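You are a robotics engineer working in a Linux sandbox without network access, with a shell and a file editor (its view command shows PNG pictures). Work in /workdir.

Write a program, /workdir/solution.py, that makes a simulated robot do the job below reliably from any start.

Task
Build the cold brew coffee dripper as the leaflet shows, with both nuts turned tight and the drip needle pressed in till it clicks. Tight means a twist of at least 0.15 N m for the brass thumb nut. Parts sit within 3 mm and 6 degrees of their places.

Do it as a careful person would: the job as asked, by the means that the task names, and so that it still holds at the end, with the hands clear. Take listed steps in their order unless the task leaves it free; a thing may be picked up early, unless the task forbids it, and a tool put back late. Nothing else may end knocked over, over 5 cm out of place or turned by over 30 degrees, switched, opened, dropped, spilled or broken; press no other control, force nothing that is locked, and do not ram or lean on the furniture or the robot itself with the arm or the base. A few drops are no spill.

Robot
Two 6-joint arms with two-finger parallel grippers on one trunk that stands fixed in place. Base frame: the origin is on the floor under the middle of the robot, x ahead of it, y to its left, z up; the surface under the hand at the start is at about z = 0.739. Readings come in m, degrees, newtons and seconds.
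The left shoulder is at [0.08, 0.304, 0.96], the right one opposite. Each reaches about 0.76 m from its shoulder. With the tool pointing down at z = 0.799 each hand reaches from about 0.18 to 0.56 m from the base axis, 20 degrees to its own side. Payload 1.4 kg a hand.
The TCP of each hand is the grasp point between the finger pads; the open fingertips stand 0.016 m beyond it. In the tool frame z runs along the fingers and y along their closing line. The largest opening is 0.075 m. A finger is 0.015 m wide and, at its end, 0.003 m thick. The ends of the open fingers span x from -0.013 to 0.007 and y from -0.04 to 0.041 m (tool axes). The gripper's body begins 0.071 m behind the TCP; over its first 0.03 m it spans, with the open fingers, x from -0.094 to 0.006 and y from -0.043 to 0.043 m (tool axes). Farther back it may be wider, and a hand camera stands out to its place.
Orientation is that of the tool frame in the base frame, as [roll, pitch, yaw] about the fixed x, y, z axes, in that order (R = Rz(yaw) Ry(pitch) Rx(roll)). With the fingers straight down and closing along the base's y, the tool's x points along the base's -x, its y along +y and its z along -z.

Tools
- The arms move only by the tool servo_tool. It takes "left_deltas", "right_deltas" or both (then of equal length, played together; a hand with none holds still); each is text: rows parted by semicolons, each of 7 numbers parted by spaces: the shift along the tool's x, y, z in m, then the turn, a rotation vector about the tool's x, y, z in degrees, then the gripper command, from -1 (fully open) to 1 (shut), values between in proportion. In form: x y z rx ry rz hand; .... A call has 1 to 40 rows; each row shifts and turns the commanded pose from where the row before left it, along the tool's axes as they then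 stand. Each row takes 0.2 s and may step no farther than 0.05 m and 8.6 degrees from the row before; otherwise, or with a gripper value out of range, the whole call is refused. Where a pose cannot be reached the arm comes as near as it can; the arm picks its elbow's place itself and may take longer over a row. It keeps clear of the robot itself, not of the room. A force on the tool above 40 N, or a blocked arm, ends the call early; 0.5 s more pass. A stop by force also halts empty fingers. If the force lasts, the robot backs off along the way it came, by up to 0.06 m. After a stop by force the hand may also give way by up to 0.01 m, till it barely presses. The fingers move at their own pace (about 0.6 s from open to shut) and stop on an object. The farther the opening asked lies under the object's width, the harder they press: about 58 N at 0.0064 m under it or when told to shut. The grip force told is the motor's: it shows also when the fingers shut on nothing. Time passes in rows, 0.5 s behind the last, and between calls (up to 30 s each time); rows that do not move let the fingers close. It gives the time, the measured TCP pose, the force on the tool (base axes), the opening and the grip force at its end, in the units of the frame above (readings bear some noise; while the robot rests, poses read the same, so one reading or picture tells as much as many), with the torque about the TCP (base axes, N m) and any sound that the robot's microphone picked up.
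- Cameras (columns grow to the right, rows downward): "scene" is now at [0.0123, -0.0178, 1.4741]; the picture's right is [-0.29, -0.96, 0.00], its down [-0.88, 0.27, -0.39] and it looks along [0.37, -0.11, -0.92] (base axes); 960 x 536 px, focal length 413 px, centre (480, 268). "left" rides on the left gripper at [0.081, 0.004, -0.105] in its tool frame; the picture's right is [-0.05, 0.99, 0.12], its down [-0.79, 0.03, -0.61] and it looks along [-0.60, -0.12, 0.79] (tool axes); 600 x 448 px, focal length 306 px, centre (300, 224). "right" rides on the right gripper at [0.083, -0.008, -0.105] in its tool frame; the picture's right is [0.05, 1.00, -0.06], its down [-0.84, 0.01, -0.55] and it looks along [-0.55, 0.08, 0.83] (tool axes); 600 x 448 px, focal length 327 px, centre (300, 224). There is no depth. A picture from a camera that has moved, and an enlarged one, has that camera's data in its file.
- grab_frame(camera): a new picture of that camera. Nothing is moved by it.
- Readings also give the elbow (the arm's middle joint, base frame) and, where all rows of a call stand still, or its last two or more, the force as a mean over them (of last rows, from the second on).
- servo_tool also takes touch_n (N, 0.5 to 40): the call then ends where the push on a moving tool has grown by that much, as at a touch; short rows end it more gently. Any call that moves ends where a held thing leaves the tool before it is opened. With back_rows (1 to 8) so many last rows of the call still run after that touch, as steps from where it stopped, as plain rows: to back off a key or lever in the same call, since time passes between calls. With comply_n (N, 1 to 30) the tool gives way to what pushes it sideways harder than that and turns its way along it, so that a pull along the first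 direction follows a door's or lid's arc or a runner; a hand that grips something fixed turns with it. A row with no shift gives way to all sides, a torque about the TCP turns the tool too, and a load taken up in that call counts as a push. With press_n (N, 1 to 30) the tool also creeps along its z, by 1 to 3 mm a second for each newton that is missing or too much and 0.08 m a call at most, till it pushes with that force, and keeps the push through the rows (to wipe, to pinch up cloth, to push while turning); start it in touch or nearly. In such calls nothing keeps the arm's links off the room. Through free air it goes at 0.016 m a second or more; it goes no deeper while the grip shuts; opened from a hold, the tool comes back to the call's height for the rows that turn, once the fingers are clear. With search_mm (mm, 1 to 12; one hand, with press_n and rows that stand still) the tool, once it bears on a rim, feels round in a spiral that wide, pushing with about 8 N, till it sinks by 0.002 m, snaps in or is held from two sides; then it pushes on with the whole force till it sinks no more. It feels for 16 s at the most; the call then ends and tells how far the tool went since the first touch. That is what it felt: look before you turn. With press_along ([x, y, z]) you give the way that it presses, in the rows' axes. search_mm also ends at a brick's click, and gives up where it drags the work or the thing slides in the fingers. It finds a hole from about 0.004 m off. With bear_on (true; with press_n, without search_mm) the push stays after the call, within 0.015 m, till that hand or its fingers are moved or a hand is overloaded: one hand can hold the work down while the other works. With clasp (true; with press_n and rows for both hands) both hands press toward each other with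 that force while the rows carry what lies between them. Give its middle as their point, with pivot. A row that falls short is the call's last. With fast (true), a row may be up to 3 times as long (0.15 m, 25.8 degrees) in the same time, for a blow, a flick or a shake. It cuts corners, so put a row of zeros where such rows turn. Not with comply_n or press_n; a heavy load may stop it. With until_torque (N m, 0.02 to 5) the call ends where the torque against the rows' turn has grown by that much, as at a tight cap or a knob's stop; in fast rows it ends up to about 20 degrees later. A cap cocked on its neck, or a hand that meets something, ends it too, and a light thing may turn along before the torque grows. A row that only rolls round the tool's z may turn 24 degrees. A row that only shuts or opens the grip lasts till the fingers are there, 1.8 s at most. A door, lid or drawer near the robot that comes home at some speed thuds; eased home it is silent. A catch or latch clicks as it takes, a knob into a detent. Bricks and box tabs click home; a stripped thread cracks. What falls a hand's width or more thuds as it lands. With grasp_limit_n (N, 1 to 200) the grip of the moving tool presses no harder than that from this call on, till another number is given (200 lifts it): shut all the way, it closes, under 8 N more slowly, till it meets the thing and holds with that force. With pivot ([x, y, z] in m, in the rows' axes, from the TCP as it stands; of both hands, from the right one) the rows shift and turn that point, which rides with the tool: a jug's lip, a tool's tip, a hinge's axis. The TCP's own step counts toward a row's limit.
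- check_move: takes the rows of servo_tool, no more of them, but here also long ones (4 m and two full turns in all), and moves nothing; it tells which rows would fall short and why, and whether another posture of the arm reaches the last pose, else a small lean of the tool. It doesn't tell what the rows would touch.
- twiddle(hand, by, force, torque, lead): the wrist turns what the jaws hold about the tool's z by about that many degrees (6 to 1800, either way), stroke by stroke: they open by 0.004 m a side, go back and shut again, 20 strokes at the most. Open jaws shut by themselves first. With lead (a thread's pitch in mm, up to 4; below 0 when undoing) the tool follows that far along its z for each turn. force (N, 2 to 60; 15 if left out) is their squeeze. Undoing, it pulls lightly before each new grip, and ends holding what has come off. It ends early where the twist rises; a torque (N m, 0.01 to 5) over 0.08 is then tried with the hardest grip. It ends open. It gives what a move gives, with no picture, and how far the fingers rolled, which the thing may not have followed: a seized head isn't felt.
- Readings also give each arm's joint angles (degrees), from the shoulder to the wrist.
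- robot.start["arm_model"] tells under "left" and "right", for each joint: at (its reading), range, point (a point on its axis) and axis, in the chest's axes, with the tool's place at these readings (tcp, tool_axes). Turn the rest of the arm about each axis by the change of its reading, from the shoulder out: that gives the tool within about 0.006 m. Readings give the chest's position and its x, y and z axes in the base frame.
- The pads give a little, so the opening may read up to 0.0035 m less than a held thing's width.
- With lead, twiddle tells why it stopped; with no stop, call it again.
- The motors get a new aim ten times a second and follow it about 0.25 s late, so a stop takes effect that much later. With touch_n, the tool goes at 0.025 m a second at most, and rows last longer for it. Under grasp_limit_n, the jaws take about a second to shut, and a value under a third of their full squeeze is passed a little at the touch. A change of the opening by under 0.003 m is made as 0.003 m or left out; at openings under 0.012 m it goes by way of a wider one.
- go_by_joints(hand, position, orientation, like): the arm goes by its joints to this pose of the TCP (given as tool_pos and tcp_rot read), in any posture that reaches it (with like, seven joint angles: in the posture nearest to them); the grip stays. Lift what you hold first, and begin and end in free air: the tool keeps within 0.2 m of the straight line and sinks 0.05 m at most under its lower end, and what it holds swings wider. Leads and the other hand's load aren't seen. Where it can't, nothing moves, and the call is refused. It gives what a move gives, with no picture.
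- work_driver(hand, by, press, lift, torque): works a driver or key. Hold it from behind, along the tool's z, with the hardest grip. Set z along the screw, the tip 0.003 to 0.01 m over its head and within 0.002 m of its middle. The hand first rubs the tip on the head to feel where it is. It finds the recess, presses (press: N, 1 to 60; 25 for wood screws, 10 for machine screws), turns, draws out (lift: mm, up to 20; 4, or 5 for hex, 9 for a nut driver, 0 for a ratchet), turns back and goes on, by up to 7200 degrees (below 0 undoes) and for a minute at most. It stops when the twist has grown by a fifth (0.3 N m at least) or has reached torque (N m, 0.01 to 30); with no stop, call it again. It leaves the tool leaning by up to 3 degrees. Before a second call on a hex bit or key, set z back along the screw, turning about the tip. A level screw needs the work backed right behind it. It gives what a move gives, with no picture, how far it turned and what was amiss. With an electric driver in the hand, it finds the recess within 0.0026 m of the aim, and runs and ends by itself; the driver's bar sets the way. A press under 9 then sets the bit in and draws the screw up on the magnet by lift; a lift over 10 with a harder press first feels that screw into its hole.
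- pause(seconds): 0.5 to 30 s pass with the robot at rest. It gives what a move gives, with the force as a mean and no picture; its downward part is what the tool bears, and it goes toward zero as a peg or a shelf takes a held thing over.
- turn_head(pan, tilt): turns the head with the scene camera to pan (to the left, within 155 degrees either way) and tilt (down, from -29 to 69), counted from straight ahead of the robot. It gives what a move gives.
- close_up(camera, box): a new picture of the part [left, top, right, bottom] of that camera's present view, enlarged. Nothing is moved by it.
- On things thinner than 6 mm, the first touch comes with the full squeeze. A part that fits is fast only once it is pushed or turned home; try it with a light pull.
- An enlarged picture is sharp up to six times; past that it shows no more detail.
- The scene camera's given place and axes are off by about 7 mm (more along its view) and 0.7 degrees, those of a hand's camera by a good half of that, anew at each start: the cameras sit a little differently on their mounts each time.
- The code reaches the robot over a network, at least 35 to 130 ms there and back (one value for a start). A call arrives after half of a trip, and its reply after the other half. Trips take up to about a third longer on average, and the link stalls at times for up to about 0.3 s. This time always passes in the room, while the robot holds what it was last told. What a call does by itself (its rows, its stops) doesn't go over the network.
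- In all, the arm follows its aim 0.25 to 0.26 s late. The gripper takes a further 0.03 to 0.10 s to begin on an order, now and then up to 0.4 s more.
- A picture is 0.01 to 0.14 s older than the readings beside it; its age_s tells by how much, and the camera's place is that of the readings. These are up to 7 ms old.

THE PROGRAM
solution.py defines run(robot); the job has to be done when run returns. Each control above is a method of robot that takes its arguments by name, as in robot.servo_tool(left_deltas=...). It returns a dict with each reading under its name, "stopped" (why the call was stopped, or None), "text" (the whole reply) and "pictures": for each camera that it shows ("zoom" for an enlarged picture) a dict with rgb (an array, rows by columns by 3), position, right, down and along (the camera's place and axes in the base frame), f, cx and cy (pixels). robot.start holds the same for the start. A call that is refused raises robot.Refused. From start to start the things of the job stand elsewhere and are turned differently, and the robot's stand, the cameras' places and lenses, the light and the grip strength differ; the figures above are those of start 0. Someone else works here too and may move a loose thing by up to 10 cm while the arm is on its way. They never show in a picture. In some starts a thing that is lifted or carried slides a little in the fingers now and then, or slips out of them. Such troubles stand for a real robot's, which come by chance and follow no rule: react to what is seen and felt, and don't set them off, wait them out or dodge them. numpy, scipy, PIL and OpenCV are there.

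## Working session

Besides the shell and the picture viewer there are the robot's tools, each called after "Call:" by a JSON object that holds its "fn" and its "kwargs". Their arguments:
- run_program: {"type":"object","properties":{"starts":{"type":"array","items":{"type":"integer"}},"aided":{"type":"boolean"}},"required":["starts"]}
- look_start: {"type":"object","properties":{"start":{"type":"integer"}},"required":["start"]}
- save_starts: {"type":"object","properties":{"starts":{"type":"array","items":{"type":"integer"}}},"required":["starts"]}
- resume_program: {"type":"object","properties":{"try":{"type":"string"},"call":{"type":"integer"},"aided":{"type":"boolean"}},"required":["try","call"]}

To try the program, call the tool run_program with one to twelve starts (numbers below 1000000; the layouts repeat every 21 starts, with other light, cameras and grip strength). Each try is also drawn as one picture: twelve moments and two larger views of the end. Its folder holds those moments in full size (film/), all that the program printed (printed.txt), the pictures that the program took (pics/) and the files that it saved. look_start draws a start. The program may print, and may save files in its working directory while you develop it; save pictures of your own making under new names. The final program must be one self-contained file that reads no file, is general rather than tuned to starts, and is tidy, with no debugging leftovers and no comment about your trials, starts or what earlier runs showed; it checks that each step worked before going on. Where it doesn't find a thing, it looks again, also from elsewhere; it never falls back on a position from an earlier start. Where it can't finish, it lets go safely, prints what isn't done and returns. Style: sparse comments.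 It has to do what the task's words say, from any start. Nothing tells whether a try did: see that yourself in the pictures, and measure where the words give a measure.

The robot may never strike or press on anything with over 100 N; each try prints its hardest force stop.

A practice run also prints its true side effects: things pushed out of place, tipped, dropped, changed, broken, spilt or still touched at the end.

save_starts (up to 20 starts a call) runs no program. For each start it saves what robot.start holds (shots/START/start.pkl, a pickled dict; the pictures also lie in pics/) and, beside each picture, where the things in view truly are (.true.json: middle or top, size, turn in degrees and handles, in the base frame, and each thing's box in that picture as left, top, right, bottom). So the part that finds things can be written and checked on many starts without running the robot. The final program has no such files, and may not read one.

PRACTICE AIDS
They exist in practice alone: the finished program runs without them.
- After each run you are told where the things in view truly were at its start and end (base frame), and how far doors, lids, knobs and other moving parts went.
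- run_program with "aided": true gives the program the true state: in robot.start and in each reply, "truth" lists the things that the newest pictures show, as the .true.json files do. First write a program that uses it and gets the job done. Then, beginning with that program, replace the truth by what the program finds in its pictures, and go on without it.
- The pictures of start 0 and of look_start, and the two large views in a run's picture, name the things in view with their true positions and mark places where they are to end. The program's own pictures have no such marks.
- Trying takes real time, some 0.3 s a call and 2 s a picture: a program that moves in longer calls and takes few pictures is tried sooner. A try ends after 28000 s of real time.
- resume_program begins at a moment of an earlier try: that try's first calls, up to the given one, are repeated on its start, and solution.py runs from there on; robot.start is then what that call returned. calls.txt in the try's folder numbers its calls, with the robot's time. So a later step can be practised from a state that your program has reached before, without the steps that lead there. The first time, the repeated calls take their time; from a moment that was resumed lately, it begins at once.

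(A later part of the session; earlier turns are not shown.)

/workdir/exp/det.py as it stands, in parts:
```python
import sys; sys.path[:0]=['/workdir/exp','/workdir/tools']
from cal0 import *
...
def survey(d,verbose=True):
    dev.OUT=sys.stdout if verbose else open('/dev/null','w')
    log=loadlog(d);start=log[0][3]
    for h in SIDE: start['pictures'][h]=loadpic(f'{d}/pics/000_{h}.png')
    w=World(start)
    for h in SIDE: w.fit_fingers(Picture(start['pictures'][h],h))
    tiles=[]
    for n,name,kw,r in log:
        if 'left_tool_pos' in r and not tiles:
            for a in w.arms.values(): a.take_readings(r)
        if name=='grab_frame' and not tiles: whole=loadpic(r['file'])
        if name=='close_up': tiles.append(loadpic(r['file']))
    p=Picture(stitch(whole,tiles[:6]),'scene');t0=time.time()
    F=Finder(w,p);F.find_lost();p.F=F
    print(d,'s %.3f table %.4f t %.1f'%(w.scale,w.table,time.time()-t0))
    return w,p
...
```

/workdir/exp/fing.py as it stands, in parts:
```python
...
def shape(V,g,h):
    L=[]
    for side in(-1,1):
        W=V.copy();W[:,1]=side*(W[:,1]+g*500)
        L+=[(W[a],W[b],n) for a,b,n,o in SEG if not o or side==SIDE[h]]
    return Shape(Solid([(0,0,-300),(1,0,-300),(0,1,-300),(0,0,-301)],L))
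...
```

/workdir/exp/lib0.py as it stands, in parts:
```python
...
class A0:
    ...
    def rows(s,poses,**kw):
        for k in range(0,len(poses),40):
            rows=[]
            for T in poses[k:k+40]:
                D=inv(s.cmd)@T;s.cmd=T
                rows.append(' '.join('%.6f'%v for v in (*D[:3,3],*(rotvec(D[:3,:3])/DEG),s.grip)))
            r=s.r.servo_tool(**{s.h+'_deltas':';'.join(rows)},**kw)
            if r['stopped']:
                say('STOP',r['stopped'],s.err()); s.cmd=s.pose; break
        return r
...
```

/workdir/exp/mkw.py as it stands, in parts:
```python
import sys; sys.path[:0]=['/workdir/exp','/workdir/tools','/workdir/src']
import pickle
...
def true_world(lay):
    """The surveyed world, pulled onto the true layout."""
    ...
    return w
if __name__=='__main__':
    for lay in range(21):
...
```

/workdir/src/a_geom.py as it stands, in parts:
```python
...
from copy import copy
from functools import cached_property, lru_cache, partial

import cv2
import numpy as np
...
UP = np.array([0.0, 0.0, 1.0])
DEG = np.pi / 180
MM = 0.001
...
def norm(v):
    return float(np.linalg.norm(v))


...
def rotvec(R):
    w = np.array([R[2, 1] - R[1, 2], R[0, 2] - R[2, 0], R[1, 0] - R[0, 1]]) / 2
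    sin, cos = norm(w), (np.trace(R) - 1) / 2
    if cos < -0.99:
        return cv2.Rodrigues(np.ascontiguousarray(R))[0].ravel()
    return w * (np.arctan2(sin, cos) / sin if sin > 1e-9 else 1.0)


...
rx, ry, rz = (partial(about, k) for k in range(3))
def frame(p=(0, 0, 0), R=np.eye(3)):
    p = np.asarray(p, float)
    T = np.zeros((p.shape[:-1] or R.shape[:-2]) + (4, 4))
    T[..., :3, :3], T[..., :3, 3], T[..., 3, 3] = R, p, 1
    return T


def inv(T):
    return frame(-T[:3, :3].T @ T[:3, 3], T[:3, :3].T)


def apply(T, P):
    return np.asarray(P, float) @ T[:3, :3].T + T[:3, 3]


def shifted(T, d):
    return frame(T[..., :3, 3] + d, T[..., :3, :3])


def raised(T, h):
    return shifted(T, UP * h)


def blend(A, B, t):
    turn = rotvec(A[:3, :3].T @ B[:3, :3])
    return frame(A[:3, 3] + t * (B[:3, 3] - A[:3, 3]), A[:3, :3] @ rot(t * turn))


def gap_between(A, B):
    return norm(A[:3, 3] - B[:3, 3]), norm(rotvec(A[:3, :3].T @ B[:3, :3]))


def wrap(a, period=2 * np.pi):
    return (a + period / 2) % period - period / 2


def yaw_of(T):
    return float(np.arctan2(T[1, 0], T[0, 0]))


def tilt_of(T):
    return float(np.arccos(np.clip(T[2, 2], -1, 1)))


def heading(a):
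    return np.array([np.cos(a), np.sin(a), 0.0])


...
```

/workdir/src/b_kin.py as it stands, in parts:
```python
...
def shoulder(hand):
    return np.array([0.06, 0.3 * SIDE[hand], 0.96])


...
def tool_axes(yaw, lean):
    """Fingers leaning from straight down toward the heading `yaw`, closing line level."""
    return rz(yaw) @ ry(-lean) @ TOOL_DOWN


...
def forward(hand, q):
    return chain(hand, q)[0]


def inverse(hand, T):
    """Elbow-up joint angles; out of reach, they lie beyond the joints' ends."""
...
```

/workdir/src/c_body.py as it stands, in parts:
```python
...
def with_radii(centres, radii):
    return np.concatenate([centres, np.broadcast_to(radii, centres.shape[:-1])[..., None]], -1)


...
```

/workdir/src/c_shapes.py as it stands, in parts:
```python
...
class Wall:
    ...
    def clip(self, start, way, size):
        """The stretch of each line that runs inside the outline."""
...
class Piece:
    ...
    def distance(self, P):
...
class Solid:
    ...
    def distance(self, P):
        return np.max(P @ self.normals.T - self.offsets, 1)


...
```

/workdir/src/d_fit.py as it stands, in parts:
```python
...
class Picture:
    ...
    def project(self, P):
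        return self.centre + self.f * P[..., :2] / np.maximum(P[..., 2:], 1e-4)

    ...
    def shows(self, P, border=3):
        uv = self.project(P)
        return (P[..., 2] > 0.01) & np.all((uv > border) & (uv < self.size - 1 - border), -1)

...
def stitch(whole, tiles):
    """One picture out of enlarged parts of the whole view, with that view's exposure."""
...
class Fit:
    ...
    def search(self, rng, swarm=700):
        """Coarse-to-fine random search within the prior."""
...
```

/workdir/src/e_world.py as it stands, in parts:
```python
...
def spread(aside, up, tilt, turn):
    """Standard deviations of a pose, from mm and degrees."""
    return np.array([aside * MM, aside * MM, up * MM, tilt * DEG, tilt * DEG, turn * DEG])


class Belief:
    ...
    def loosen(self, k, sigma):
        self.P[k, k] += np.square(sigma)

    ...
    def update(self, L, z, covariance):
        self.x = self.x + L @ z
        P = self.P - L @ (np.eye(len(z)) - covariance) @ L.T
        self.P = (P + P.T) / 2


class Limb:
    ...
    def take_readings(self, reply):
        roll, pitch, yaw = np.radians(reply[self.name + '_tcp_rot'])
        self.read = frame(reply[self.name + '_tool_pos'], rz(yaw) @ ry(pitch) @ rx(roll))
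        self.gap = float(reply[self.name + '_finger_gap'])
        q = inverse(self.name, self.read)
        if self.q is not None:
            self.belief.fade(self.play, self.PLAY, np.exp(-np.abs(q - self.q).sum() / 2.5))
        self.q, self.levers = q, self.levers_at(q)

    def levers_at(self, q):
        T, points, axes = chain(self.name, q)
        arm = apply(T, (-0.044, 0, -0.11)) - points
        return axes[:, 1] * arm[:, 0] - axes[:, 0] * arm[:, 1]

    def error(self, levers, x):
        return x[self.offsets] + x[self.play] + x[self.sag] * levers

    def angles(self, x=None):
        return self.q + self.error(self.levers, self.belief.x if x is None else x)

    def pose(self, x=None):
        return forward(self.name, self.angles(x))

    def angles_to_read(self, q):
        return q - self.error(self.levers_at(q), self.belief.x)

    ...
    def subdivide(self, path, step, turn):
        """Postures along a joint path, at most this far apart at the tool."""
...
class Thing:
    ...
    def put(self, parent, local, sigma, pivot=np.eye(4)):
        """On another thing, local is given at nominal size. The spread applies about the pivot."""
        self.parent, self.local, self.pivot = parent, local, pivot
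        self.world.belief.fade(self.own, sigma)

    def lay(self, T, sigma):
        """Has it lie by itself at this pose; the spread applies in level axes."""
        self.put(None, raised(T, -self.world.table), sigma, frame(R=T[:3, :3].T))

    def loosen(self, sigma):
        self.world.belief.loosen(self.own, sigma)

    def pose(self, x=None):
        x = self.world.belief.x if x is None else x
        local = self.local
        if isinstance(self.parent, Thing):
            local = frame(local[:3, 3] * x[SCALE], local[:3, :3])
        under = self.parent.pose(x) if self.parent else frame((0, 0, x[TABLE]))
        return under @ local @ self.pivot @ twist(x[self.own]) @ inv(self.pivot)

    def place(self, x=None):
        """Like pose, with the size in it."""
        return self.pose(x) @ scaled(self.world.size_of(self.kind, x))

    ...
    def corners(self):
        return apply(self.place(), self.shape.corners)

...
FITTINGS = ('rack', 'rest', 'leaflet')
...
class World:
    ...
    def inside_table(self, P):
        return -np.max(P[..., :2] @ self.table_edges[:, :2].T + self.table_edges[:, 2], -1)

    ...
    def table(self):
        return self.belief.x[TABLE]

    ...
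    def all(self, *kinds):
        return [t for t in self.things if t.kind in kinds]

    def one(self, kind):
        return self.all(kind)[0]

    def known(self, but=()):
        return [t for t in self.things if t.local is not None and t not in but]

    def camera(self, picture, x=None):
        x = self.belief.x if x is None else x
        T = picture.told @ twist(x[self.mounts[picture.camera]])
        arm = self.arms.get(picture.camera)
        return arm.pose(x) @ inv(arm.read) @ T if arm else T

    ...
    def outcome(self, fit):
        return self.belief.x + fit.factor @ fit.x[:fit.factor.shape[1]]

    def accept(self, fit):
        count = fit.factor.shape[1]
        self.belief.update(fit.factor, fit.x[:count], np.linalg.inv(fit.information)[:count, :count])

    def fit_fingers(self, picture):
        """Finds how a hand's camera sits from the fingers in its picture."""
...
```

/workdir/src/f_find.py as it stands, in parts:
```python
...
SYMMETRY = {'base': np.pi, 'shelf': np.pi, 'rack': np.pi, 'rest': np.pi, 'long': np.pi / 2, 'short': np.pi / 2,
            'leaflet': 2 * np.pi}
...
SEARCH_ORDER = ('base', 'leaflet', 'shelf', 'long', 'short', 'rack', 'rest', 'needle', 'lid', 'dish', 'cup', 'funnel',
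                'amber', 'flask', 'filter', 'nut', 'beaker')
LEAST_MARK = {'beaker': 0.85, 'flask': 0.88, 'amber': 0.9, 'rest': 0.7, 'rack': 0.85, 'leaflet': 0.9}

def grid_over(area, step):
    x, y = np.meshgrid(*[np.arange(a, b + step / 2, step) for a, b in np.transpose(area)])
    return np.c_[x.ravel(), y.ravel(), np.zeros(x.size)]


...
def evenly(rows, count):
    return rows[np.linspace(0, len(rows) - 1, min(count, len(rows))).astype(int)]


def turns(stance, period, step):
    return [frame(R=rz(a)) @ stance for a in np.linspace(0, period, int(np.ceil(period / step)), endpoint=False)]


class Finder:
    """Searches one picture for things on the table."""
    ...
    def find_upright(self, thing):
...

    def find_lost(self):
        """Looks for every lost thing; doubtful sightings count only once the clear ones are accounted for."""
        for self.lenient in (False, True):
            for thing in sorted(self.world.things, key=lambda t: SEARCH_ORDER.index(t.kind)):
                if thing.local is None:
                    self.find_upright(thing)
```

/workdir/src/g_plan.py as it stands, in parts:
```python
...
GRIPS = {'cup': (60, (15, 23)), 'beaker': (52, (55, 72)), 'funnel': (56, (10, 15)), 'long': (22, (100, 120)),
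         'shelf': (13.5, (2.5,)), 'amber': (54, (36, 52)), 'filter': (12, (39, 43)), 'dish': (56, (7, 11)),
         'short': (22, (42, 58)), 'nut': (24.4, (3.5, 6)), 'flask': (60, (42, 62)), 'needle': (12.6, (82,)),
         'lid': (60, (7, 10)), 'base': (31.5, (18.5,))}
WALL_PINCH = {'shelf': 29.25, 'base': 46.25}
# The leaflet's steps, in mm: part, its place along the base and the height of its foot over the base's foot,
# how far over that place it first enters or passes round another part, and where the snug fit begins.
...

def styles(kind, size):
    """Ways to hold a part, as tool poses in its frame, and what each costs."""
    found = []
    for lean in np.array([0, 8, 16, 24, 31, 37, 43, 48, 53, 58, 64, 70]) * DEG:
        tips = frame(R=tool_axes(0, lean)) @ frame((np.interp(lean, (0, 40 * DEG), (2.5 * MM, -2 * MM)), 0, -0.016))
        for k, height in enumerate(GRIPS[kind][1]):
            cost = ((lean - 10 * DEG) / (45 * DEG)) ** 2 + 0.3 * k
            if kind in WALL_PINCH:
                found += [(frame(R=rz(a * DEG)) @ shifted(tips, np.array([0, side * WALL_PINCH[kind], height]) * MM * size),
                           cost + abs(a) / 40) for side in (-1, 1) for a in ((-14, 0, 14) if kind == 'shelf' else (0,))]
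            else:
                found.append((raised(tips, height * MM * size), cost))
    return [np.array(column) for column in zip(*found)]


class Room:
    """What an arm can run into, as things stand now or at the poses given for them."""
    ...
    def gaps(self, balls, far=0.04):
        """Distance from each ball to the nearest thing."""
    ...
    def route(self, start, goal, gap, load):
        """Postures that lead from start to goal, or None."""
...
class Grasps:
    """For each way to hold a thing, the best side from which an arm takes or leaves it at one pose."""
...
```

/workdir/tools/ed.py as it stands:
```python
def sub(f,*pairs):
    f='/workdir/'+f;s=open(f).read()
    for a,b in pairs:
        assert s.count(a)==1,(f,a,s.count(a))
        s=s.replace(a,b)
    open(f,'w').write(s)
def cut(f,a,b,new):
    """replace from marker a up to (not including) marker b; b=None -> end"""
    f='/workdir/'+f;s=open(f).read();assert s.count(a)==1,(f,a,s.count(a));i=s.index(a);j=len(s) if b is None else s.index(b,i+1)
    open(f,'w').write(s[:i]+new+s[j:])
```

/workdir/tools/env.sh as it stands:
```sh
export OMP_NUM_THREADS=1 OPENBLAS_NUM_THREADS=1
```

```bash
cd /workdir && cat > src/h_arm.py <<'EOF'
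from g_plan import *


# ---------------------------------------------------------------- moving

class Setback(Exception):
    """A step didn't go as planned and has to be begun again."""


class Dropped(Setback):
    pass


class Arm(Limb):
    """Moves by true poses, which it turns into the poses that have to be commanded."""

    def connect(self, call):
        self.call, self.command, self.opening = call, self.read, OPEN
        self.lag = np.zeros(6)
        self.load = None

    @property
    def parked(self):
        a = SIDE[self.name] * 65 * DEG
        return inverse(self.name, frame(shoulder(self.name) + 0.25 * heading(a) + UP * 0.05, tool_axes(a, 0)))

    def play(self, commands, **options):
        reply = None
        for k in range(0, len(commands), 40):
            rows = []
            for T in commands[k:k + 40]:
                D, self.command = inv(self.command) @ T, T
                row = (*D[:3, 3], *rotvec(D[:3, :3]) / DEG, 1 - 2 * self.opening / OPEN)
                rows.append(' '.join(f'{value:.6f}' for value in row))
            reply = self.call('servo_tool', **{self.name + '_deltas': '; '.join(rows)}, **options)
            if reply['stopped']:
                self.command, self.lag = self.read, np.zeros(6)
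                if self.load and 'left the tool' in reply['stopped']:
                    raise Dropped(f'the {self.load.kind} slipped out of the fingers')
                if not {'touch_n', 'until_torque'} & set(options):
                    raise Setback(reply['stopped'])
                break
        return reply

    def follow(self, postures, lags=None, **options):
        """Goes through these true postures, one in each row."""
        lags = np.broadcast_to(self.lag if lags is None else lags, (len(postures), 6))
        wanted = np.clip([self.angles_to_read(q) for q in postures] + lags, JOINT_LOW, JOINT_HIGH)
        commands, last = [], self.command
        for T in forward(self.name, wanted):
            count = 1 + int(np.max(np.divide(gap_between(last, T), (0.048, 8.3 * DEG))))
            commands += [blend(last, T, (k + 1) / count) for k in range(count)]
            last = T
        return self.play(commands, **options)

    @property
    def aim(self):
        """The true posture that the present command stands for."""
        q = inverse(self.name, self.command) - self.lag
        return q + self.error(self.levers_at(q + self.belief.x[self.offsets]), self.belief.x)

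    def travel(self, path):
        postures = []
        for a, b in zip(path, path[1:]):
            stretch = self.subdivide(np.array([a, b]), 0.032 if self.load else 0.042, 7.5 * DEG)
            postures += [(2 * a + stretch[1]) / 3, *(stretch[1:-1]), (stretch[-2] + 2 * b) / 3, b]
        lags, self.lag = np.linspace(self.lag, 0, len(postures) + 1), np.zeros(6)
        self.follow(postures + postures[-1:], lags)

    def line(self, *poses, step=0.012, **options):
        """Goes straight from pose to pose, by at most `step` in each row."""
        way, last = [], forward(self.name, self.aim)
        for T in poses:
            count = 1 + int(np.max(np.divide(gap_between(last, T), (step, 6 * DEG))))
            way += [blend(last, T, (k + 1) / count) for k in range(count)]
            last = T
        return self.follow(inverse(self.name, np.array(way + [last])), **options)

    def settle(self, T, within, point=(0, 0, 0.016)):
        """Makes up for the soft joints till that point of the tool rests where it should."""
        for _ in range(5):
            miss, turn = norm(apply(T, point) - apply(self.pose(), point)), gap_between(T, self.pose())[1]
            note('   settle', (apply(self.pose(), point) - apply(T, point)) / MM, turn / DEG, self.lag / DEG)  # DEV
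            if miss < within and turn < within / 0.06:
                return True
            self.lag = np.clip(self.lag + 0.85 * (self.aim - self.angles()), -4 * DEG, 4 * DEG)
            self.follow([inverse(self.name, T)] * 2)
        return False

    def jaws(self, opening, force=25):
        self.opening = opening
        self.play([self.command], grasp_limit_n=force)
        return self.gap
EOF
cat > src/i_sight.py <<'EOF'
from h_arm import *


# ---------------------------------------------------------------- looking

class Observer:
    """Keeps the world's belief in step with what the cameras show."""

    def __init__(self, robot):
        self.robot, self.world = robot, World(robot.start, Arm)
        self.arms = list(self.world.arms.values())
        self.views = {name: Picture(data, name) for name, data in robot.start['pictures'].items()}
        self.heard = ''
        for arm in self.arms:
            arm.connect(self.call)

    def call(self, tool, **arguments):
        reply = getattr(self.robot, tool)(**arguments)
        if 'left_tool_pos' in reply:
            self.heard += reply['text']
            for arm in self.arms:
                arm.take_readings(reply)
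        return reply

    def whole(self, camera):
        self.raw = self.call('grab_frame', camera=camera)['pictures'][camera]
        self.views[camera] = Picture(self.raw, camera)
        return self.views[camera]

    def close_up(self, camera, points):
        """An enlarged picture of these points."""
        view, arm = self.views[camera], self.world.arms.get(camera)
        P = apply(inv(arm.pose() @ arm.mount if arm else self.world.camera(view)), points)
        uv = np.clip(view.project(P), 0, view.size)
        half = view.size / 2 * np.clip(np.max((np.ptp(uv, axis=0) + 30) / view.size), 0.4 if arm else 0.2, 1)
        if half[0] > 0.42 * view.size[0]:
            return self.whole(camera)
        middle = np.clip((uv.min(0) + uv.max(0)) / 2, half, view.size - half)
        box = [float(value) for value in (*(middle - half), *(middle + half))]
        return Picture(self.call('close_up', camera=camera, box=box)['pictures']['zoom'], camera)

    def mosaic(self):
        """The whole table, from enlarged parts of the scene camera's view."""
        view = self.whole('scene')
        near = view.project(apply(inv(view.told), (0.16, 0, self.world.table)))[1]
        half, tiles = view.size / 6, []
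        for row in (1, 2.85):
            for column in (-1.88, 0, 1.88):
                middle = np.clip((view.size[0] / 2 + column * half[0], near - row * half[1]), half, view.size - half)
                box = [float(value) for value in (*(middle - half), *(middle + half))]
                tiles.append(self.call('close_up', camera='scene', box=box)['pictures']['zoom'])
        return Picture(stitch(self.raw, tiles), 'scene')

    def pictures(self, arm, points):
        return [self.close_up(arm.name, points), self.close_up('scene', points)]

    def sight(self, pictures, things, doubted, *doubts, least=0.5):
        """Fits the things to the pictures, also allowing that the doubted one has shifted."""
        world, tried = self.world, []
        before = world.belief.P.copy()
        for k, sigma in enumerate((np.zeros(6), *doubts)):
            world.belief.P = before.copy()
            doubted.loosen(sigma)
            fit = world.fit(pictures, things)
            support, count = fit.support()
            tried.append((support * count / (count + 10) / CLARITY.get(things[0].kind, 1) - 0.03 * k, fit, world.belief.P))
            if tried[-1][0] > 0.8 - 0.1 * k:
                break
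        mark, fit, world.belief.P = max(tried, key=lambda row: row[0])
        import dev; dev.sighted(self, pictures, things, tried, fit)  # DEV
        if mark < least:
            world.belief.P = before
            return False
        world.accept(fit)
        return True

    def go(self, arm, goal, opening=None):
        """Takes the arm to a posture, round whatever is in the way."""
        gap = arm.gap if opening is None else max(arm.gap, opening)
        load = np.zeros((0, 4))
        if arm.load:
            load = with_radii(apply(inv(arm.pose()) @ arm.load.place(), evenly(arm.load.shape.skin, 90)), 1 * MM)
        path = Room(self.world, arm).route(arm.aim, goal, gap, load)
        if path is None:
            raise Setback('there is no free way for the arm')
        arm.opening = arm.opening if opening is None else opening
        arm.travel(path)

    def park(self, *arms):
        for arm in arms:
            if np.abs(arm.aim - arm.parked).max() > 0.2:
                self.go(arm, arm.parked, None if arm.load else OPEN)

    def calibrate(self, arm):
        """Learns the arm's joint errors by looking at the things from several postures."""
        world, side = self.world, SIDE[arm.name]
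        for swing, lean, turn in ((5, 0, -10), (-10, 20, -35), (-50, 5, 45)):
            a = side * swing * DEG
            T = frame(shoulder(arm.name) + 0.26 * heading(a) + UP * 0.045, tool_axes(a + side * turn * DEG, lean * DEG))
            self.go(arm, inverse(arm.name, T))
            picture = self.whole(arm.name)
            back = inv(world.camera(picture))
            seen = [t for t in world.known() if t.kind not in (*FITTINGS, *CLARITY) and picture.shows(apply(back, t.middle), 25)]
            seen = sorted(seen, key=lambda t: -t.shape.reach / norm(apply(back, t.middle)))[:8]
            if seen:
                self.sight([picture], seen, seen[0], np.zeros(6), np.zeros(6))
            if len(world.known()) < len(world.things):
                Finder(world, picture).find_lost(False)
        self.park(arm)

    def survey(self):
        world = self.world
        for arm in self.arms:
            world.fit_fingers(self.views[arm.name])
            arm.travel([arm.aim, arm.parked])
        self.call('turn_head', pan=0, tilt=56)
        self.call('pause', seconds=0.5)
        finder = Finder(world, self.mosaic())
        finder.find_lost(False)
        for arm in self.arms:
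            self.calibrate(arm)
        finder.find_lost(True)
EOF
cat > src/j_build.py <<'EOF'
from i_sight import *


# ---------------------------------------------------------------- building

NUDGED, MOVED = spread(1.5, 0, 0, 1), spread(6, 0, 0, 4)
SLID, SLID_FAR = np.array([3 * MM, 0.3 * MM, 3 * MM, 0.02, 0.07, 0.02]), np.array([7 * MM, MM, 7 * MM, 0.05, 0.22, 0.05])


class Builder(Observer):
    def __init__(self, robot):
        super().__init__(robot)
        self.base, self.built = self.world.one('base'), []

    def mates(self, step):
        return [self.built[k] for k in step.on] or [self.base]

    def seat(self, step):
        """Where the part of this step belongs, going by the parts that take it."""
        B, mates = self.base.pose(), self.mates(step)
        T = B @ frame(np.array([step.x, 0, step.z]) * MM * self.world.scale)
        if step.on:
            tops = [apply(t.place(), UP * t.shape.height) for t in mates]
            T[:2, 3] = np.mean(tops, 0)[:2]
            if len(mates) == 2:
                T[:3, :3] = rz(np.arctan2(*(tops[1] - tops[0])[1::-1]))
            elif step.kind == 'short':
                T[:3, :3] = rz(yaw_of(mates[0].pose()))
        return T

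    def rise(self, thing):
        return {'long': 0.024, 'needle': 0.026}.get(thing.kind, 0.016)

    def takings(self, things, poses=None):
        return [(t, Grasps(Room(self.world, arm, [t], poses, True), t, t.pose(), self.rise(t), True))
                for t in things for arm in self.arms]

    def leavings(self, thing, T, rise, taking=False):
        return [Grasps(Room(self.world, arm, [thing], alone=True), thing, T, rise, taking) for arm in self.arms]

    def spots(self, thing):
        """Free places on the table where a part can be set down, the handiest first."""
        world = self.world
        grid = grid_over([(0.26, -0.42), (0.54, 0.42)], 0.035) + UP * world.table
        room = Room(world, self.arms[0], [thing], alone=True)
        free = room.gaps(with_radii(grid + UP * 0.012, 0.0), 0.16) - thing.shape.radius
        free = np.minimum(free, world.inside_table(grid) - thing.shape.radius)
        appeal = np.minimum(free, 0.06) - 0.15 * np.linalg.norm(grid[:, :2] - (0.38, 0), axis=1) - (free < 0.012)
        while appeal.max() > -0.5:
            spot = grid[np.argmax(appeal)]
            appeal[np.linalg.norm(grid - spot, axis=1) < 0.08] = -1
            yield from turns(frame(), SYMMETRY.get(thing.kind, 0.1), 46 * DEG) + frame(spot, np.zeros((3, 3))) * (np.arange(4) < 3)[:, None]

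    def plan(self, things, step):
        """The cheapest way to bring one of the things to its seat: a thing, its two grasps and any stop on the table."""
        takings = self.takings(things)
        seats = self.leavings(things[0], self.seat(step), (step.entry * self.world.scale + 14) * MM)
        best = (np.inf,)

        def consider(leavings, extra, spot):
            nonlocal best
            for (thing, taking), leaving in zip(takings, leavings * len(things)):
                cost = taking.cost + leaving.cost + extra
                k = np.argmin(cost)
                if cost[k] < best[0]:
                    best = (cost[k], thing, taking.best[k], leaving.best[k], spot)

        consider(seats, 0, None)
        floor = min(g.cost.min() for _, g in takings) + min(g.cost.min() for g in seats) + 4
        for spot in islice(self.spots(things[0]), 12 * (step.kind not in ('long', 'needle'))):
            if best[0] <= floor + 2:
                break
            again = self.leavings(things[0], spot, 0.016, True)
            consider(again, min(np.min(a.cost + b.cost) for a, b in zip(again, seats)) + 2, spot)
            floor += 1
        note('plan', step.kind, best[0], *([best[2].arm.name, 'lean', np.arccos(-best[3].tool[2, 2]) / DEG, 'spot', best[4] is not None and best[4][:2, 3]] if len(best) > 1 else []))  # DEV
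        return best[1:]

    def pick(self, thing, grasp):
        arm, world = grasp.arm, self.world
        hold, clear = inv(thing.pose()) @ grasp.tool, inv(thing.pose()) @ grasp.clear
        self.park(*set(self.arms) - {arm})
        self.go(arm, inverse(arm.name, grasp.clear), grasp.opening)
        thing.loosen(spread(0.5, 0, 0, 0.5 * (thing.kind in SYMMETRY)))
        if not self.sight(self.pictures(arm, thing.corners), [thing], thing, MOVED):
            thing.local = None
            raise Setback(f'the {thing.kind} is no longer where it was')
        arm.lag = arm.aim - arm.angles()
        arm.line(thing.pose() @ clear, thing.pose() @ hold)
        arm.settle(thing.pose() @ hold, 1 * MM)
        width = GRIPS[thing.kind][0] * MM * world.scale
        gap = arm.jaws(0)
        note(' gap', gap / MM, width / MM, (inv(thing.pose() @ hold) @ arm.pose())[:3, 3] / MM)  # DEV
        if abs(gap + 1 * MM - width) > 4 * MM:
            arm.jaws(grasp.opening)
            arm.line(thing.pose() @ clear)
            thing.local = None
            raise Setback(f'the fingers missed the {thing.kind}')
        pinch = frame(apply(hold, (0, 0, 0.012)), np.c_[np.cross(hold[:3, 1], UP), hold[:3, 1], UP])
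        thing.put(arm, inv(hold), np.array([1.2 * MM, 0.4 * MM, 1.2 * MM, 0.01, 0.02, 0.01]), pinch)
        arm.load = thing
        arm.line(raised(forward(arm.name, arm.aim), grasp.rise), step=0.008)

    def holding(self, grasp, T):
        """The tool pose, near the planned one, that has the held part at T or turned to an equal pose."""
        thing = grasp.arm.load
        in_hand = inv(grasp.arm.pose()) @ thing.pose()
        yaw = yaw_of(inv(T) @ grasp.tool @ in_hand)
        if thing.kind in SYMMETRY:
            yaw -= wrap(yaw, SYMMETRY[thing.kind])
        return T @ frame(R=rz(yaw)) @ inv(in_hand)

    def look_at_work(self, arm, step):
        thing, mates = arm.load, self.mates(step)
        near = [t for t in [self.base] + self.built if t.kind not in CLARITY and t not in mates]
        near = sorted(near, key=lambda t: -t.corners[:, 2].max())[:3]
        entry = raised(self.seat(step), step.snug * MM)
        pictures = self.pictures(arm, np.vstack([thing.corners, apply(entry, 1.2 * thing.shape.corners * (1, 1, -0.2)),
                                                 apply(entry, SHAPES['lid'].corners * 1.3)]))
        seen = self.sight(pictures, mates + near, self.base, NUDGED, MOVED)
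        return self.sight(pictures, [thing], thing, SLID, SLID_FAR) and seen

    def insert(self, grasp, step):
        """Lines the held part up over its seat and lowers it till it is home."""
        arm, thing, size = grasp.arm, grasp.arm.load, MM * self.world.scale

        def over(height):
            return self.holding(grasp, raised(self.seat(step), height * size))

        def offset():
            return (thing.position - self.seat(step)[:3, 3]) / size

        def line_up(height):
            arm.line(over(height), step=0.008)
            for _ in range(3):
                arm.settle(over(height), 0.5 * MM, apply(inv(arm.pose()), thing.position))
                self.look_at_work(arm, step)
                note('  lined up', height, offset(), gap_between(over(height), arm.pose())[1] / DEG)  # DEV
                if norm(offset()[:2]) < 0.6 and gap_between(over(height), arm.pose())[1] < 0.8 * DEG:
                    break

        def lower(height):
            r = arm.line(over(height - 2), step=0.003)
            note('  lowered', height, offset(), r[arm.name + '_contact_force'])  # DEV
            for radius in (1.2, 2.2):
                if offset()[2] < height + 1:
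                    return True
                T = over(offset()[2] - 3)
                arm.line(*[shifted(T, radius * MM * heading(a)) for a in np.arange(9) * np.pi / 4], over(height - 2), step=0.003)
                note('  wiggled', height, offset())  # DEV
            return offset()[2] < height + 1

        self.look_at_work(arm, step)
        arm.lag = arm.aim - arm.angles()
        arm.line(over(max(offset()[2], step.entry + 6)))
        for _ in range(4):
            for height in dict.fromkeys([step.entry, step.snug]):
                line_up(height + 3.5)
            if lower(step.snug - 3.5) and lower(0):
                self.look_at_work(arm, step)
                note('  home', offset())  # DEV
                if offset()[2] < 2:
                    return
            arm.line(over(step.entry + 6), step=0.006)
        raise Setback(f"the {thing.kind} doesn't go into its place")

    def release(self, grasp, parent):
        """Lets go of the held part where it is, and draws the hand back."""
        arm, thing = grasp.arm, grasp.arm.load
        T = frame(thing.position, rz(yaw_of(thing.pose())))
        if parent:
            local = inv(self.base.pose()) @ frame(parent[:3, 3], T[:3, :3])
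            thing.put(self.base, frame(local[:3, 3] / self.world.scale, local[:3, :3]), spread(0.4, 0.4, 0.2, 1))
        else:
            thing.lay(frame((*T[:2, 3], self.world.table), T[:3, :3]), spread(1.5, 0, 0, 1))
        arm.load = None
        arm.jaws(grasp.opening)
        arm.line(shifted(forward(arm.name, arm.aim), (grasp.clear - grasp.tool)[:3, 3]))

    def set_down(self, grasp, spot):
        arm, thing = grasp.arm, grasp.arm.load
        self.sight(self.pictures(arm, thing.corners), [thing], thing, SLID, SLID_FAR)
        arm.lag = arm.aim - arm.angles()
        arm.line(self.holding(grasp, raised(spot, 0.008)), self.holding(grasp, raised(spot, -0.002)), step=0.004)
        self.release(grasp, None)

    def fit_part(self, step):
        things = [t for t in self.world.all(step.kind) if t not in self.built and t.local is not None]
        plan = self.plan(things, step)
        if not plan:
            raise Setback(f'the {step.kind} is out of reach')
        thing, taking, leaving, spot = plan
        arm = taking.arm
        self.pick(thing, taking)
        self.go(arm, inverse(arm.name, raised(leaving.tool, leaving.rise)))
        if spot is not None:
            return self.set_down(leaving, spot)
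        self.insert(leaving, step)
        self.release(leaving, self.seat(step))
        self.base.loosen(spread(0.3, 0, 0, 0.2))
        pictures = self.pictures(arm, np.vstack([t.corners for t in [thing] + self.mates(step)]))
        self.sight(pictures, self.mates(step), self.base, NUDGED)
        self.sight(pictures, [thing], thing, spread(2, 3, 3, 2))
        note('  seated', (thing.position - self.seat(step)[:3, 3]) / MM, tilt_of(thing.pose()) / DEG)  # DEV
        self.built.append(thing)

    def build(self):
        while len(self.built) < len(STEPS):
            import dev; dev.checkpoint(self)  # DEV
            self.fit_part(STEPS[len(self.built)])
EOF
cat > /tmp/e.py <<'EOF'
import sys; sys.path.insert(0,'/workdir/tools')
from ed import *
cut('src/g_plan.py',"# The leaflet's steps","def styles(",'''# The leaflet's steps, in mm: the part, its place along the base, the height of its foot over the base's foot, how far
# over that it first passes another part, where the snug fit begins, and the earlier steps whose parts take it.
Step = namedtuple('Step', 'kind x z entry snug on')
STEPS = [Step(*row) for row in (
    ('cup', 0, 17, 9, 9, ()), ('beaker', 0, 21, 28, 28, (0,)), ('funnel', 0, 97.7, 8, 8, (1,)),
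    ('long', -SPAN, 13, 13, 13, ()), ('long', SPAN, 13, 13, 13, ()), ('shelf', 0, 146, 22, 22, (3, 4)),
    ('amber', 0, 128, 28, 28, (5,)), ('filter', 0, 132, 59, 30, (6,)), ('dish', 0, 184.7, 6, 6, (6,)),
    ('short', -SPAN, 156, 12, 12, (3,)), ('short', SPAN, 156, 12, 12, (4,)), ('shelf', 0, 226, 20, 9, (9, 10)),
    ('nut', -SPAN, 236, 10, 10, (9,)), ('nut', SPAN, 236, 10, 10, (10,)), ('flask', 0, 214, 22, 22, (11,)),
    ('needle', 0, 216, 75, 14, (14,)), ('lid', 0, 284.6, 32, 6, (14,)))]


''')
sub('src/a_geom.py',("lru_cache, partial\n","lru_cache, partial\nfrom itertools import islice\n"))
cut('src/f_find.py',"    def find_lost(",None,'''    def find_lost(self, lenient):
        self.lenient = lenient
        for thing in sorted(self.world.things, key=lambda t: SEARCH_ORDER.index(t.kind)):
            if thing.local is None:
                self.find_upright(thing)
''')
sub('src/f_find.py',("LEAST_MARK = {","CLARITY = {'beaker': 0.75, 'amber': 0.8, 'flask': 0.8}\nLEAST_MARK = {"))
sub('src/j_build.py',("        if parent:","        if parent is not None:"),("            yield from turns(frame(), SYMMETRY.get(thing.kind, 0.1), 46 * DEG) + frame(spot, np.zeros((3, 3))) * (np.arange(4) < 3)[:, None]","            yield from (shifted(T, spot) for T in turns(frame(), SYMMETRY.get(thing.kind, 0.1), 46 * DEG))"))
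sub('exp/det.py',("F.find_lost()","F.find_lost(False);F.find_lost(True)"))
EOF
python /tmp/e.py
cat > src/dev.py <<'EOF'
import sys, time, os, pickle, re, numpy as np, cv2
np.set_printoptions(precision=2,suppress=True,linewidth=220)
OUT=None;REC=None;N=0;STOP=99;T0=time.time()
def note(*a):
    global OUT
    if OUT is None: OUT=open('say.txt','w')
    print('%d/%.0f'%(REC.n,REC.t) if REC else '',*[('%.3g'%x if isinstance(x,float) else re.sub(r'\[ +','[',re.sub(' +',' ',str(x))) if isinstance(x,np.ndarray) else x) for x in a],file=OUT,flush=True)
class Done(BaseException): pass
class Rec:
    def __init__(s, robot):
        global REC
        s._r=robot; s.start=robot.start; s.Refused=robot.Refused; s.n=0; s.t=robot.start.get('time_s',0); s.f=open('log.pkl','wb'); s.last=robot.start;REC=s;s.truth={}
        s._put('start',{},robot.start)
    def _put(s,name,kw,r):
        d={k:v for k,v in r.items() if k!='pictures'}
        d['pictures']={c:{k:v for k,v in p.items() if k!='rgb'} for c,p in r['pictures'].items()}
        pickle.dump((s.n,name,kw,d),s.f); s.f.flush()
        if r.get('truth'): s.truth=r['truth']
    def __getattr__(s,name):
        def call(**kw):
            r=getattr(s._r,name)(**kw); s.n+=1; s._put(name,kw,r);s.t=r.get('time_s',s.t)
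            if 'left_tool_pos' in r: s.last=r
            if r.get('stopped'): note('STOP',r['stopped'][:110])
            for l in r['text'].splitlines():
                if re.search('sound|heard|click|thud|crack',l): note('SOUND',l[:150])
            return r
        return call
def sighted(job,pictures,things,tried,fit):
    global N
    w=job.world;x=w.outcome(fit);t=things[0];N+=1
    arm=w.arms.get(pictures[0].camera)
    from a_geom import inv,apply
    rel=lambda x: t.pose(x)[:3,3]-(arm.pose(x)[:3,3] if arm else 0)
    note('    sight#%d'%N,','.join(t.kind for t in things),' '.join('%.2f'%r[0] for r in tried),' '.join('%.2f/%d'%fit.support(view=v) for v in range(len(pictures))),'z2 %.0f'%(fit.x@fit.x),'d',(rel(x)-rel(w.belief.x))*1000)
    ims=[]
    for v,p in enumerate(pictures):
        im=p.rgb.copy()
        for tr in fit.traces:
            if tr.view==v:
                for u,s in zip(tr.uv,tr.support): cv2.circle(im,tuple((u*8).round().astype(int).tolist()),6,(0,255,0) if s>.4 else (255,0,0),-1,cv2.LINE_AA,3)
        ims.append(cv2.resize(im,None,fx=448/im.shape[0],fy=448/im.shape[0],interpolation=cv2.INTER_AREA))
    os.makedirs('ov',exist_ok=True);cv2.imwrite('ov_%03d.jpg'%N,np.hstack(ims)[...,::-1])
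def checkpoint(job):
    r=job.robot;job.robot=None
    for v in job.views.values():
        for k in ('tones','hues','pyramid'): v.__dict__.pop(k,None)
    import gzip
    keep={k:v.rgb for k,v in job.views.items()};raw=job.raw;job.raw=None
    for v in job.views.values(): v.rgb=None
    pickle.dump(job,gzip.open('state_%d.pkl'%REC.n,'wb',1));job.robot=r;job.raw=raw
    for k,v in job.views.items(): v.rgb=keep[k]
    note('== checkpoint',len(job.built),'s %.4f table %.4f real %.0f'%(job.world.scale,job.world.table,time.time()-T0),*[job.world.belief.x[a.offsets]*57.3 for a in job.arms])
    if len(job.built)>=STOP: raise Done
def restore(f,robot=None):
    import gzip
    job=pickle.load(gzip.open(f,'rb'));job.robot=robot
    if REC: REC.n=int(f.split('_')[-1][:-4])
    return job
EOF
cat > solution.py <<'EOF'
import sys; sys.path.insert(0,'/workdir/src')
from j_build import *
import dev, traceback
def run(robot):
    dev.STOP=6
    try:
        job=Builder(dev.Rec(robot));job.survey();job.build()
    except dev.Done: pass
    except Exception: note(traceback.format_exc());print(traceback.format_exc()[-600:])
EOF
python -c "import solution"
```

```text
(no output)
```

Call:
{"fn": "run_program", "kwargs": {"starts": [0], "aided": true}}

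```text
start 0: the program ran to its end; ended at 0 s after 0 calls; force stops 0; side effects: none; picture: runs/013_start0/film.png
truly, at the start (base frame, m): dripper base middle [0.34, -0.094, 0.751], turned 158.0 degrees; long post middle [0.594, 0.16, 0.817], turned 37.0 degrees; short post middle [0.621, 0.126, 0.799], turned -153.0 degrees; long post middle [0.568, 0.194, 0.817], turned 132.0 degrees; short post middle [0.647, 0.091, 0.799], turned -153.0 degrees; dripper shelf middle [0.404, -0.267, 0.759], turned 22.0 degrees; dripper shelf middle [0.417, -0.369, 0.759], turned 7.0 degrees; cork cup middle [0.363, 0.232, 0.754], turned 92.0 degrees; coffee beaker middle [0.513, -0.195, 0.778], turned -154.0 degrees; beaker funnel middle [0.596, -0.047, 0.749], turned 152.0 degrees; amber grounds glass middle [0.333, 0.144, 0.768], turned -126.0 degrees; steel filter middle [0.245, -0.319, 0.762], turned -57.0 degrees; shower dish middle [0.278, -0.606, 0.747], turned -30.0 degrees; blue water flask middle [0.511, -0.013, 0.775], turned -23.0 degrees; flask lid middle [0.289, 0.312, 0.746], turned 169.0 degrees; brass thumb nut middle [0.389, -0.533, 0.746], turned 91.0 degrees
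truly, at the end (base frame, m): dripper base middle [0.34, -0.094, 0.751], turned 158.0 degrees; long post middle [0.594, 0.16, 0.817], turned 37.0 degrees; short post middle [0.621, 0.126, 0.799], turned -153.0 degrees; long post middle [0.568, 0.194, 0.817], turned 132.0 degrees; short post middle [0.647, 0.091, 0.799], turned -153.0 degrees; dripper shelf middle [0.404, -0.267, 0.759], turned 22.0 degrees; dripper shelf middle [0.417, -0.369, 0.759], turned 7.0 degrees; cork cup middle [0.363, 0.232, 0.754], turned 92.0 degrees; coffee beaker middle [0.513, -0.195, 0.778], turned -154.0 degrees; beaker funnel middle [0.596, -0.047, 0.749], turned 152.0 degrees; amber grounds glass middle [0.333, 0.144, 0.768], turned -126.0 degrees; steel filter middle [0.245, -0.319, 0.762], turned -57.0 degrees; shower dish middle [0.278, -0.606, 0.747], turned -30.0 degrees; blue water flask middle [0.511, -0.013, 0.775], turned -23.0 degrees; flask lid middle [0.289, 0.312, 0.746], turned 169.0 degrees; brass thumb nut middle [0.389, -0.533, 0.746], turned 91.0 degrees
 File "solution.py", line 7, in run
    job=Builder(dev.Rec(robot));job.survey();job.build()
                                ~~~~~~~~~~^^
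  File "/workdir/src/i_sight.py", line 115, in survey
    arm.travel([arm.aim, arm.parked])
    ~~~~~~~~~~^^^^^^^^^^^^^^^^^^^^^^^
  File "/workdir/src/h_arm.py", line 68, in travel
    self.follow(postures + postures[-1:], lags)
    ~~~~~~~~~~~^^^^^^^^^^^^^^^^^^^^^^^^^^^^^^^^
  File "/workdir/src/h_arm.py", line 54, in follow
    return self.play(commands, **options)
           ~~~~~~~~~^^^^^^^^^^^^^^^^^^^^^
TypeError: 'numpy.ndarray' object is not callable
```

```bash
cd /workdir && sed -i 's/self\.play(/self.send(/; s/def play(/def send(/' src/h_arm.py && cat > exp/mock.py <<'EOF'
"""Kinematic stand-in for the robot, with perfect sight: tests planning and routing."""
import sys; sys.path[:0]=['/workdir/exp','/workdir/tools','/workdir/src']
from mkw import *
from j_build import *
import dev,time,traceback
from scipy.spatial.transform import Rotation
class Fake:
    def __init__(s,w):
        s.w=w;s.T={h:a.read.copy() for h,a in w.arms.items()};s.g={h:.075 for h in SIDE};s.t=0;s.n=0;s.job=None;s.low=9
    def reply(s):
        r=dict(stopped=None,text='')
        for h in SIDE: r.update({h+'_tool_pos':s.T[h][:3,3].copy(),h+'_tcp_rot':Rotation.from_matrix(s.T[h][:3,:3]).as_euler('xyz',degrees=True),h+'_finger_gap':s.g[h],h+'_contact_force':[0,0,0],h+'_ft_torque':[0,0,0]})
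        return r
    def servo_tool(s,**kw):
        s.n+=1;s.t+=.6
        for h in SIDE:
            for row in kw[h+'_deltas'].split(';') if h+'_deltas' in kw else ():
                v=np.array(row.split(),float);assert norm(v[:3])<=.05 and norm(v[3:6])<=8.6 and abs(v[6])<=1
                s.T[h]=s.T[h]@frame(v[:3],rot(v[3:6]*DEG));s.g[h]=(1-v[6])*.0375;s.t+=.2
                if v[6]==1:
                    t=s.w.arms[h].load or min(s.w.known(),key=lambda t:9*(t.kind not in GRIPS)+t.shape.distance(apply(np.linalg.inv(t.place())@s.T[h],[(0,y,.014) for y in (-.004,0,.004)])).min())
                    s.g[h]=GRIPS[t.kind][0]*MM*s.w.scale-.001
        return s.reply()
    def pause(s,**kw): return s.reply()
class Mock(Builder):
    def __init__(s,lay):
        w=s.world=true_world(lay);s.robot=Fake(w);s.arms=list(w.arms.values());s.heard=''
        for a in s.arms: a.__class__=Arm;a.connect(s.call)
        s.begin()
    def pictures(s,*a): return []
    def sight(s,*a,**k): return True
    def review(s,*a,**k): return True
    def tighten(s,*a,**k): return True
    def press_needle(s,*a,**k): return True
def one(lay):
    dev.OUT=open(f'/tmp/mock_{lay}.txt','w');dev.checkpoint=lambda j:None;t0=time.time();j=Mock(lay);e=''
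    try: j.build()
    except Setback as x: e=str(x)
    except Exception: e=traceback.format_exc()[-700:]
    txt=open(f'/tmp/mock_{lay}.txt').read().splitlines()
    return '%d built %d sim %.0f calls %d cpu %.0f %s'%(lay,len(j.built),j.robot.t,j.robot.n,time.time()-t0,e)+''.join('\n      '+l for l in txt if l.startswith(' plan') and 'False' not in l or 'etback' in l)
if __name__=='__main__':
    from multiprocessing import Pool
    with Pool(2) as P:
        for r in P.imap(one,[int(a) for a in sys.argv[1:]] or range(21)): print(r,flush=True)
EOF
python - <<'EOF'
import sys; sys.path.insert(0,'/workdir/tools')
from ed import *
sub('src/j_build.py',("        self.base, self.built =","        self.begin()\n\n    def begin(self):\n        self.base, self.built ="))
EOF
. tools/env.sh; python exp/mock.py
```

```text
0 built 17 sim 409 calls 198 cpu 22 
1 built 2 sim 42 calls 22 cpu 2 the funnel is out of reach
       plan funnel inf
2 built 17 sim 411 calls 198 cpu 13 
3 built 17 sim 402 calls 203 cpu 17 
       plan lid 4.64 right lean 16 spot [0.3 -0. ]
4 built 17 sim 409 calls 198 cpu 22 
5 built 17 sim 399 calls 197 cpu 14 
6 built 17 sim 403 calls 201 cpu 17 
       plan filter 5.35 right lean 24 spot [0.37 -0.04]
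7 built 17 sim 402 calls 197 cpu 12 
8 built 17 sim 403 calls 203 cpu 12 
       plan nut 5.4 right lean 0 spot [0.26 0.03]
9 built 17 sim 389 calls 195 cpu 13 
10 built 17 sim 454 calls 221 cpu 19 
       plan filter 8.04 right lean 53 spot [0.33 -0. ]
       plan nut 7.55 right lean 37 spot [0.33 -0. ]
       plan lid 9.74 right lean 48 spot [0.33 -0. ]
11 built 17 sim 414 calls 205 cpu 18 
       plan filter 7.61 right lean 48 spot [0.44 0.1 ]
12 built 17 sim 398 calls 196 cpu 11 
13 built 17 sim 407 calls 198 cpu 10 
14 built 17 sim 423 calls 199 cpu 13 
15 built 17 sim 390 calls 196 cpu 11 
16 built 0 sim 0 calls 0 cpu 1 the cup is out of reach
       plan cup inf
17 built 17 sim 411 calls 204 cpu 15 
       plan filter 5.54 right lean 37 spot [0.37 -0.04]
18 built 17 sim 385 calls 201 cpu 15 
       plan lid 5.61 right lean 24 spot [0.37 -0. ]
19 built 17 sim 381 calls 194 cpu 19 
20 built 17 sim 443 calls 209 cpu 11 
       plan shelf 9.89 right lean 0 spot [0.37 -0. ]
```

Call:
{"fn": "run_program", "kwargs": {"starts": [0,2], "aided": true}}

```text
start 0: the program ran to its end; ended at 219 s after 179 calls; force stops 0; side effects: none; picture: runs/014_start0/film.png
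truly, at the start (base frame, m): dripper base middle [0.34, -0.094, 0.751], turned 158.0 degrees; long post middle [0.594, 0.16, 0.817], turned 37.0 degrees; short post middle [0.621, 0.126, 0.799], turned -153.0 degrees; long post middle [0.568, 0.194, 0.817], turned 132.0 degrees; short post middle [0.647, 0.091, 0.799], turned -153.0 degrees; dripper shelf middle [0.404, -0.267, 0.759], turned 22.0 degrees; dripper shelf middle [0.417, -0.369, 0.759], turned 7.0 degrees; cork cup middle [0.363, 0.232, 0.754], turned 92.0 degrees; coffee beaker middle [0.513, -0.195, 0.778], turned -154.0 degrees; beaker funnel middle [0.596, -0.047, 0.749], turned 152.0 degrees; amber grounds glass middle [0.333, 0.144, 0.768], turned -126.0 degrees; steel filter middle [0.245, -0.319, 0.762], turned -57.0 degrees; shower dish middle [0.278, -0.606, 0.747], turned -30.0 degrees; blue water flask middle [0.511, -0.013, 0.775], turned -23.0 degrees; flask lid middle [0.289, 0.312, 0.746], turned 169.0 degrees; brass thumb nut middle [0.389, -0.533, 0.746], turned 91.0 degrees
truly, at the end (base frame, m): dripper base middle [0.34, -0.094, 0.751], turned 158.0 degrees; long post middle [0.594, 0.16, 0.817], turned 37.0 degrees; short post middle [0.621, 0.126, 0.799], turned -153.0 degrees; long post middle [0.568, 0.194, 0.817], turned 132.0 degrees; short post middle [0.647, 0.091, 0.799], turned -153.0 degrees; dripper shelf middle [0.404, -0.267, 0.759], turned 22.0 degrees; dripper shelf middle [0.417, -0.369, 0.759], turned 7.0 degrees; cork cup middle [0.34, -0.094, 0.765], turned 69.0 degrees; coffee beaker middle [0.34, -0.093, 0.793], turned -135.0 degrees; beaker funnel middle [0.558, -0.064, 0.749], turned 155.0 degrees; amber grounds glass middle [0.333, 0.144, 0.768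], turned -126.0 degrees; steel filter middle [0.245, -0.319, 0.762], turned -57.0 degrees; shower dish middle [0.278, -0.606, 0.747], turned -30.0 degrees; blue water flask middle [0.511, -0.013, 0.775], turned -23.0 degrees; flask lid middle [0.289, 0.312, 0.746], turned 169.0 degrees; brass thumb nut middle [0.389, -0.533, 0.746], turned 91.0 degrees
^^^^^^^^^^^^^^^^^^^^^^^^^^^^^^^^^^^^^^^^^^^^^^^^^^^^^^
  File "/workdir/src/i_sight.py", line 87, in go
    arm.travel(path)
    ~~~~~~~~~~^^^^^^
  File "/workdir/src/h_arm.py", line 68, in travel
    self.follow(postures + postures[-1:], lags)
    ~~~~~~~~~~~^^^^^^^^^^^^^^^^^^^^^^^^^^^^^^^^
  File "/workdir/src/h_arm.py", line 54, in follow
    return self.send(commands, **options)
           ~~~~~~~~~^^^^^^^^^^^^^^^^^^^^^
  File "/workdir/src/h_arm.py", line 39, in send
    raise Dropped(f'the {self.load.kind} slipped out of the fingers')
h_arm.Dropped: the funnel slipped out of the fingers

start 2: the program ran to its end; ended at 165 s after 131 calls; force stops 0; side effects: ct cork is still touched; picture: runs/014_start2/film.png
truly, at the start (base frame, m): dripper base middle [0.36, 0.052, 0.757], turned -87.0 degrees; long post middle [0.605, 0.218, 0.829], turned 86.0 degrees; short post middle [0.608, 0.171, 0.809], turned -4.0 degrees; long post middle [0.601, 0.265, 0.829], turned -90.0 degrees; short post middle [0.612, 0.124, 0.809], turned 6.0 degrees; dripper shelf middle [0.358, -0.154, 0.766], turned -166.0 degrees; dripper shelf middle [0.379, -0.271, 0.766], turned -161.0 degrees; cork cup middle [0.558, -0.26, 0.76], turned -155.0 degrees; coffee beaker middle [0.438, 0.294, 0.787], turned 84.0 degrees; beaker funnel middle [0.558, -0.421, 0.755], turned -98.0 degrees; amber grounds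 glass middle [0.333, 0.206, 0.776], turned -107.0 degrees; steel filter middle [0.551, 0.413, 0.769], turned -80.0 degrees; shower dish middle [0.537, 0.046, 0.753], turned 113.0 degrees; blue water flask middle [0.516, -0.147, 0.783], turned -97.0 degrees; flask lid middle [0.327, 0.409, 0.752], turned -162.0 degrees; brass thumb nut middle [0.407, -0.47, 0.752], turned -122.0 degrees
truly, at the end (base frame, m): dripper base middle [0.36, 0.052, 0.757], turned -87.0 degrees; long post middle [0.605, 0.218, 0.829], turned 86.0 degrees; short post middle [0.608, 0.171, 0.809], turned -4.0 degrees; long post middle [0.601, 0.265, 0.829], turned -90.0 degrees; short post middle [0.612, 0.124, 0.809], turned 6.0 degrees; dripper shelf middle [0.358, -0.154, 0.766], turned -166.0 degrees; dripper shelf middle [0.379, -0.271, 0.766], turned -161.0 degrees; cork cup middle [0.37, 0.044, 0.788], turned -113.0 degrees; coffee beaker middle [0.438, 0.294, 0.787], turned 84.0 degrees; beaker funnel middle [0.558, -0.421, 0.755], turned -98.0 degrees; amber grounds glass middle [0.333, 0.206, 0.776], turned -107.0 degrees; steel filter middle [0.551, 0.413, 0.769], turned -80.0 degrees; shower dish middle [0.537, 0.046, 0.753], turned 113.0 degrees; flask lid middle [0.327, 0.409, 0.752], turned -162.0 degrees; brass thumb nut middle [0.407, -0.47, 0.752], turned -122.0 degrees; brass thumb nut middle [0.288, -0.475, 0.752], turned 114.0 degrees
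 (most recent call last):
  File "solution.py", line 7, in run
    job=Builder(dev.Rec(robot));job.survey();job.build()
                                             ~~~~~~~~~^^
  File "/workdir/src/j_build.py", line 213, in build
    self.fit_part(STEPS[len(self.built)])
    ~~~~~~~~~~~~~^^^^^^^^^^^^^^^^^^^^^^^^
  File "/workdir/src/j_build.py", line 201, in fit_part
    self.insert(leaving, step)
    ~~~~~~~~~~~^^^^^^^^^^^^^^^
  File "/workdir/src/j_build.py", line 168, in insert
    raise Setback(f"the {thing.kind} doesn't go into its place")
h_arm.Setback: the cup doesn't go into its place
```

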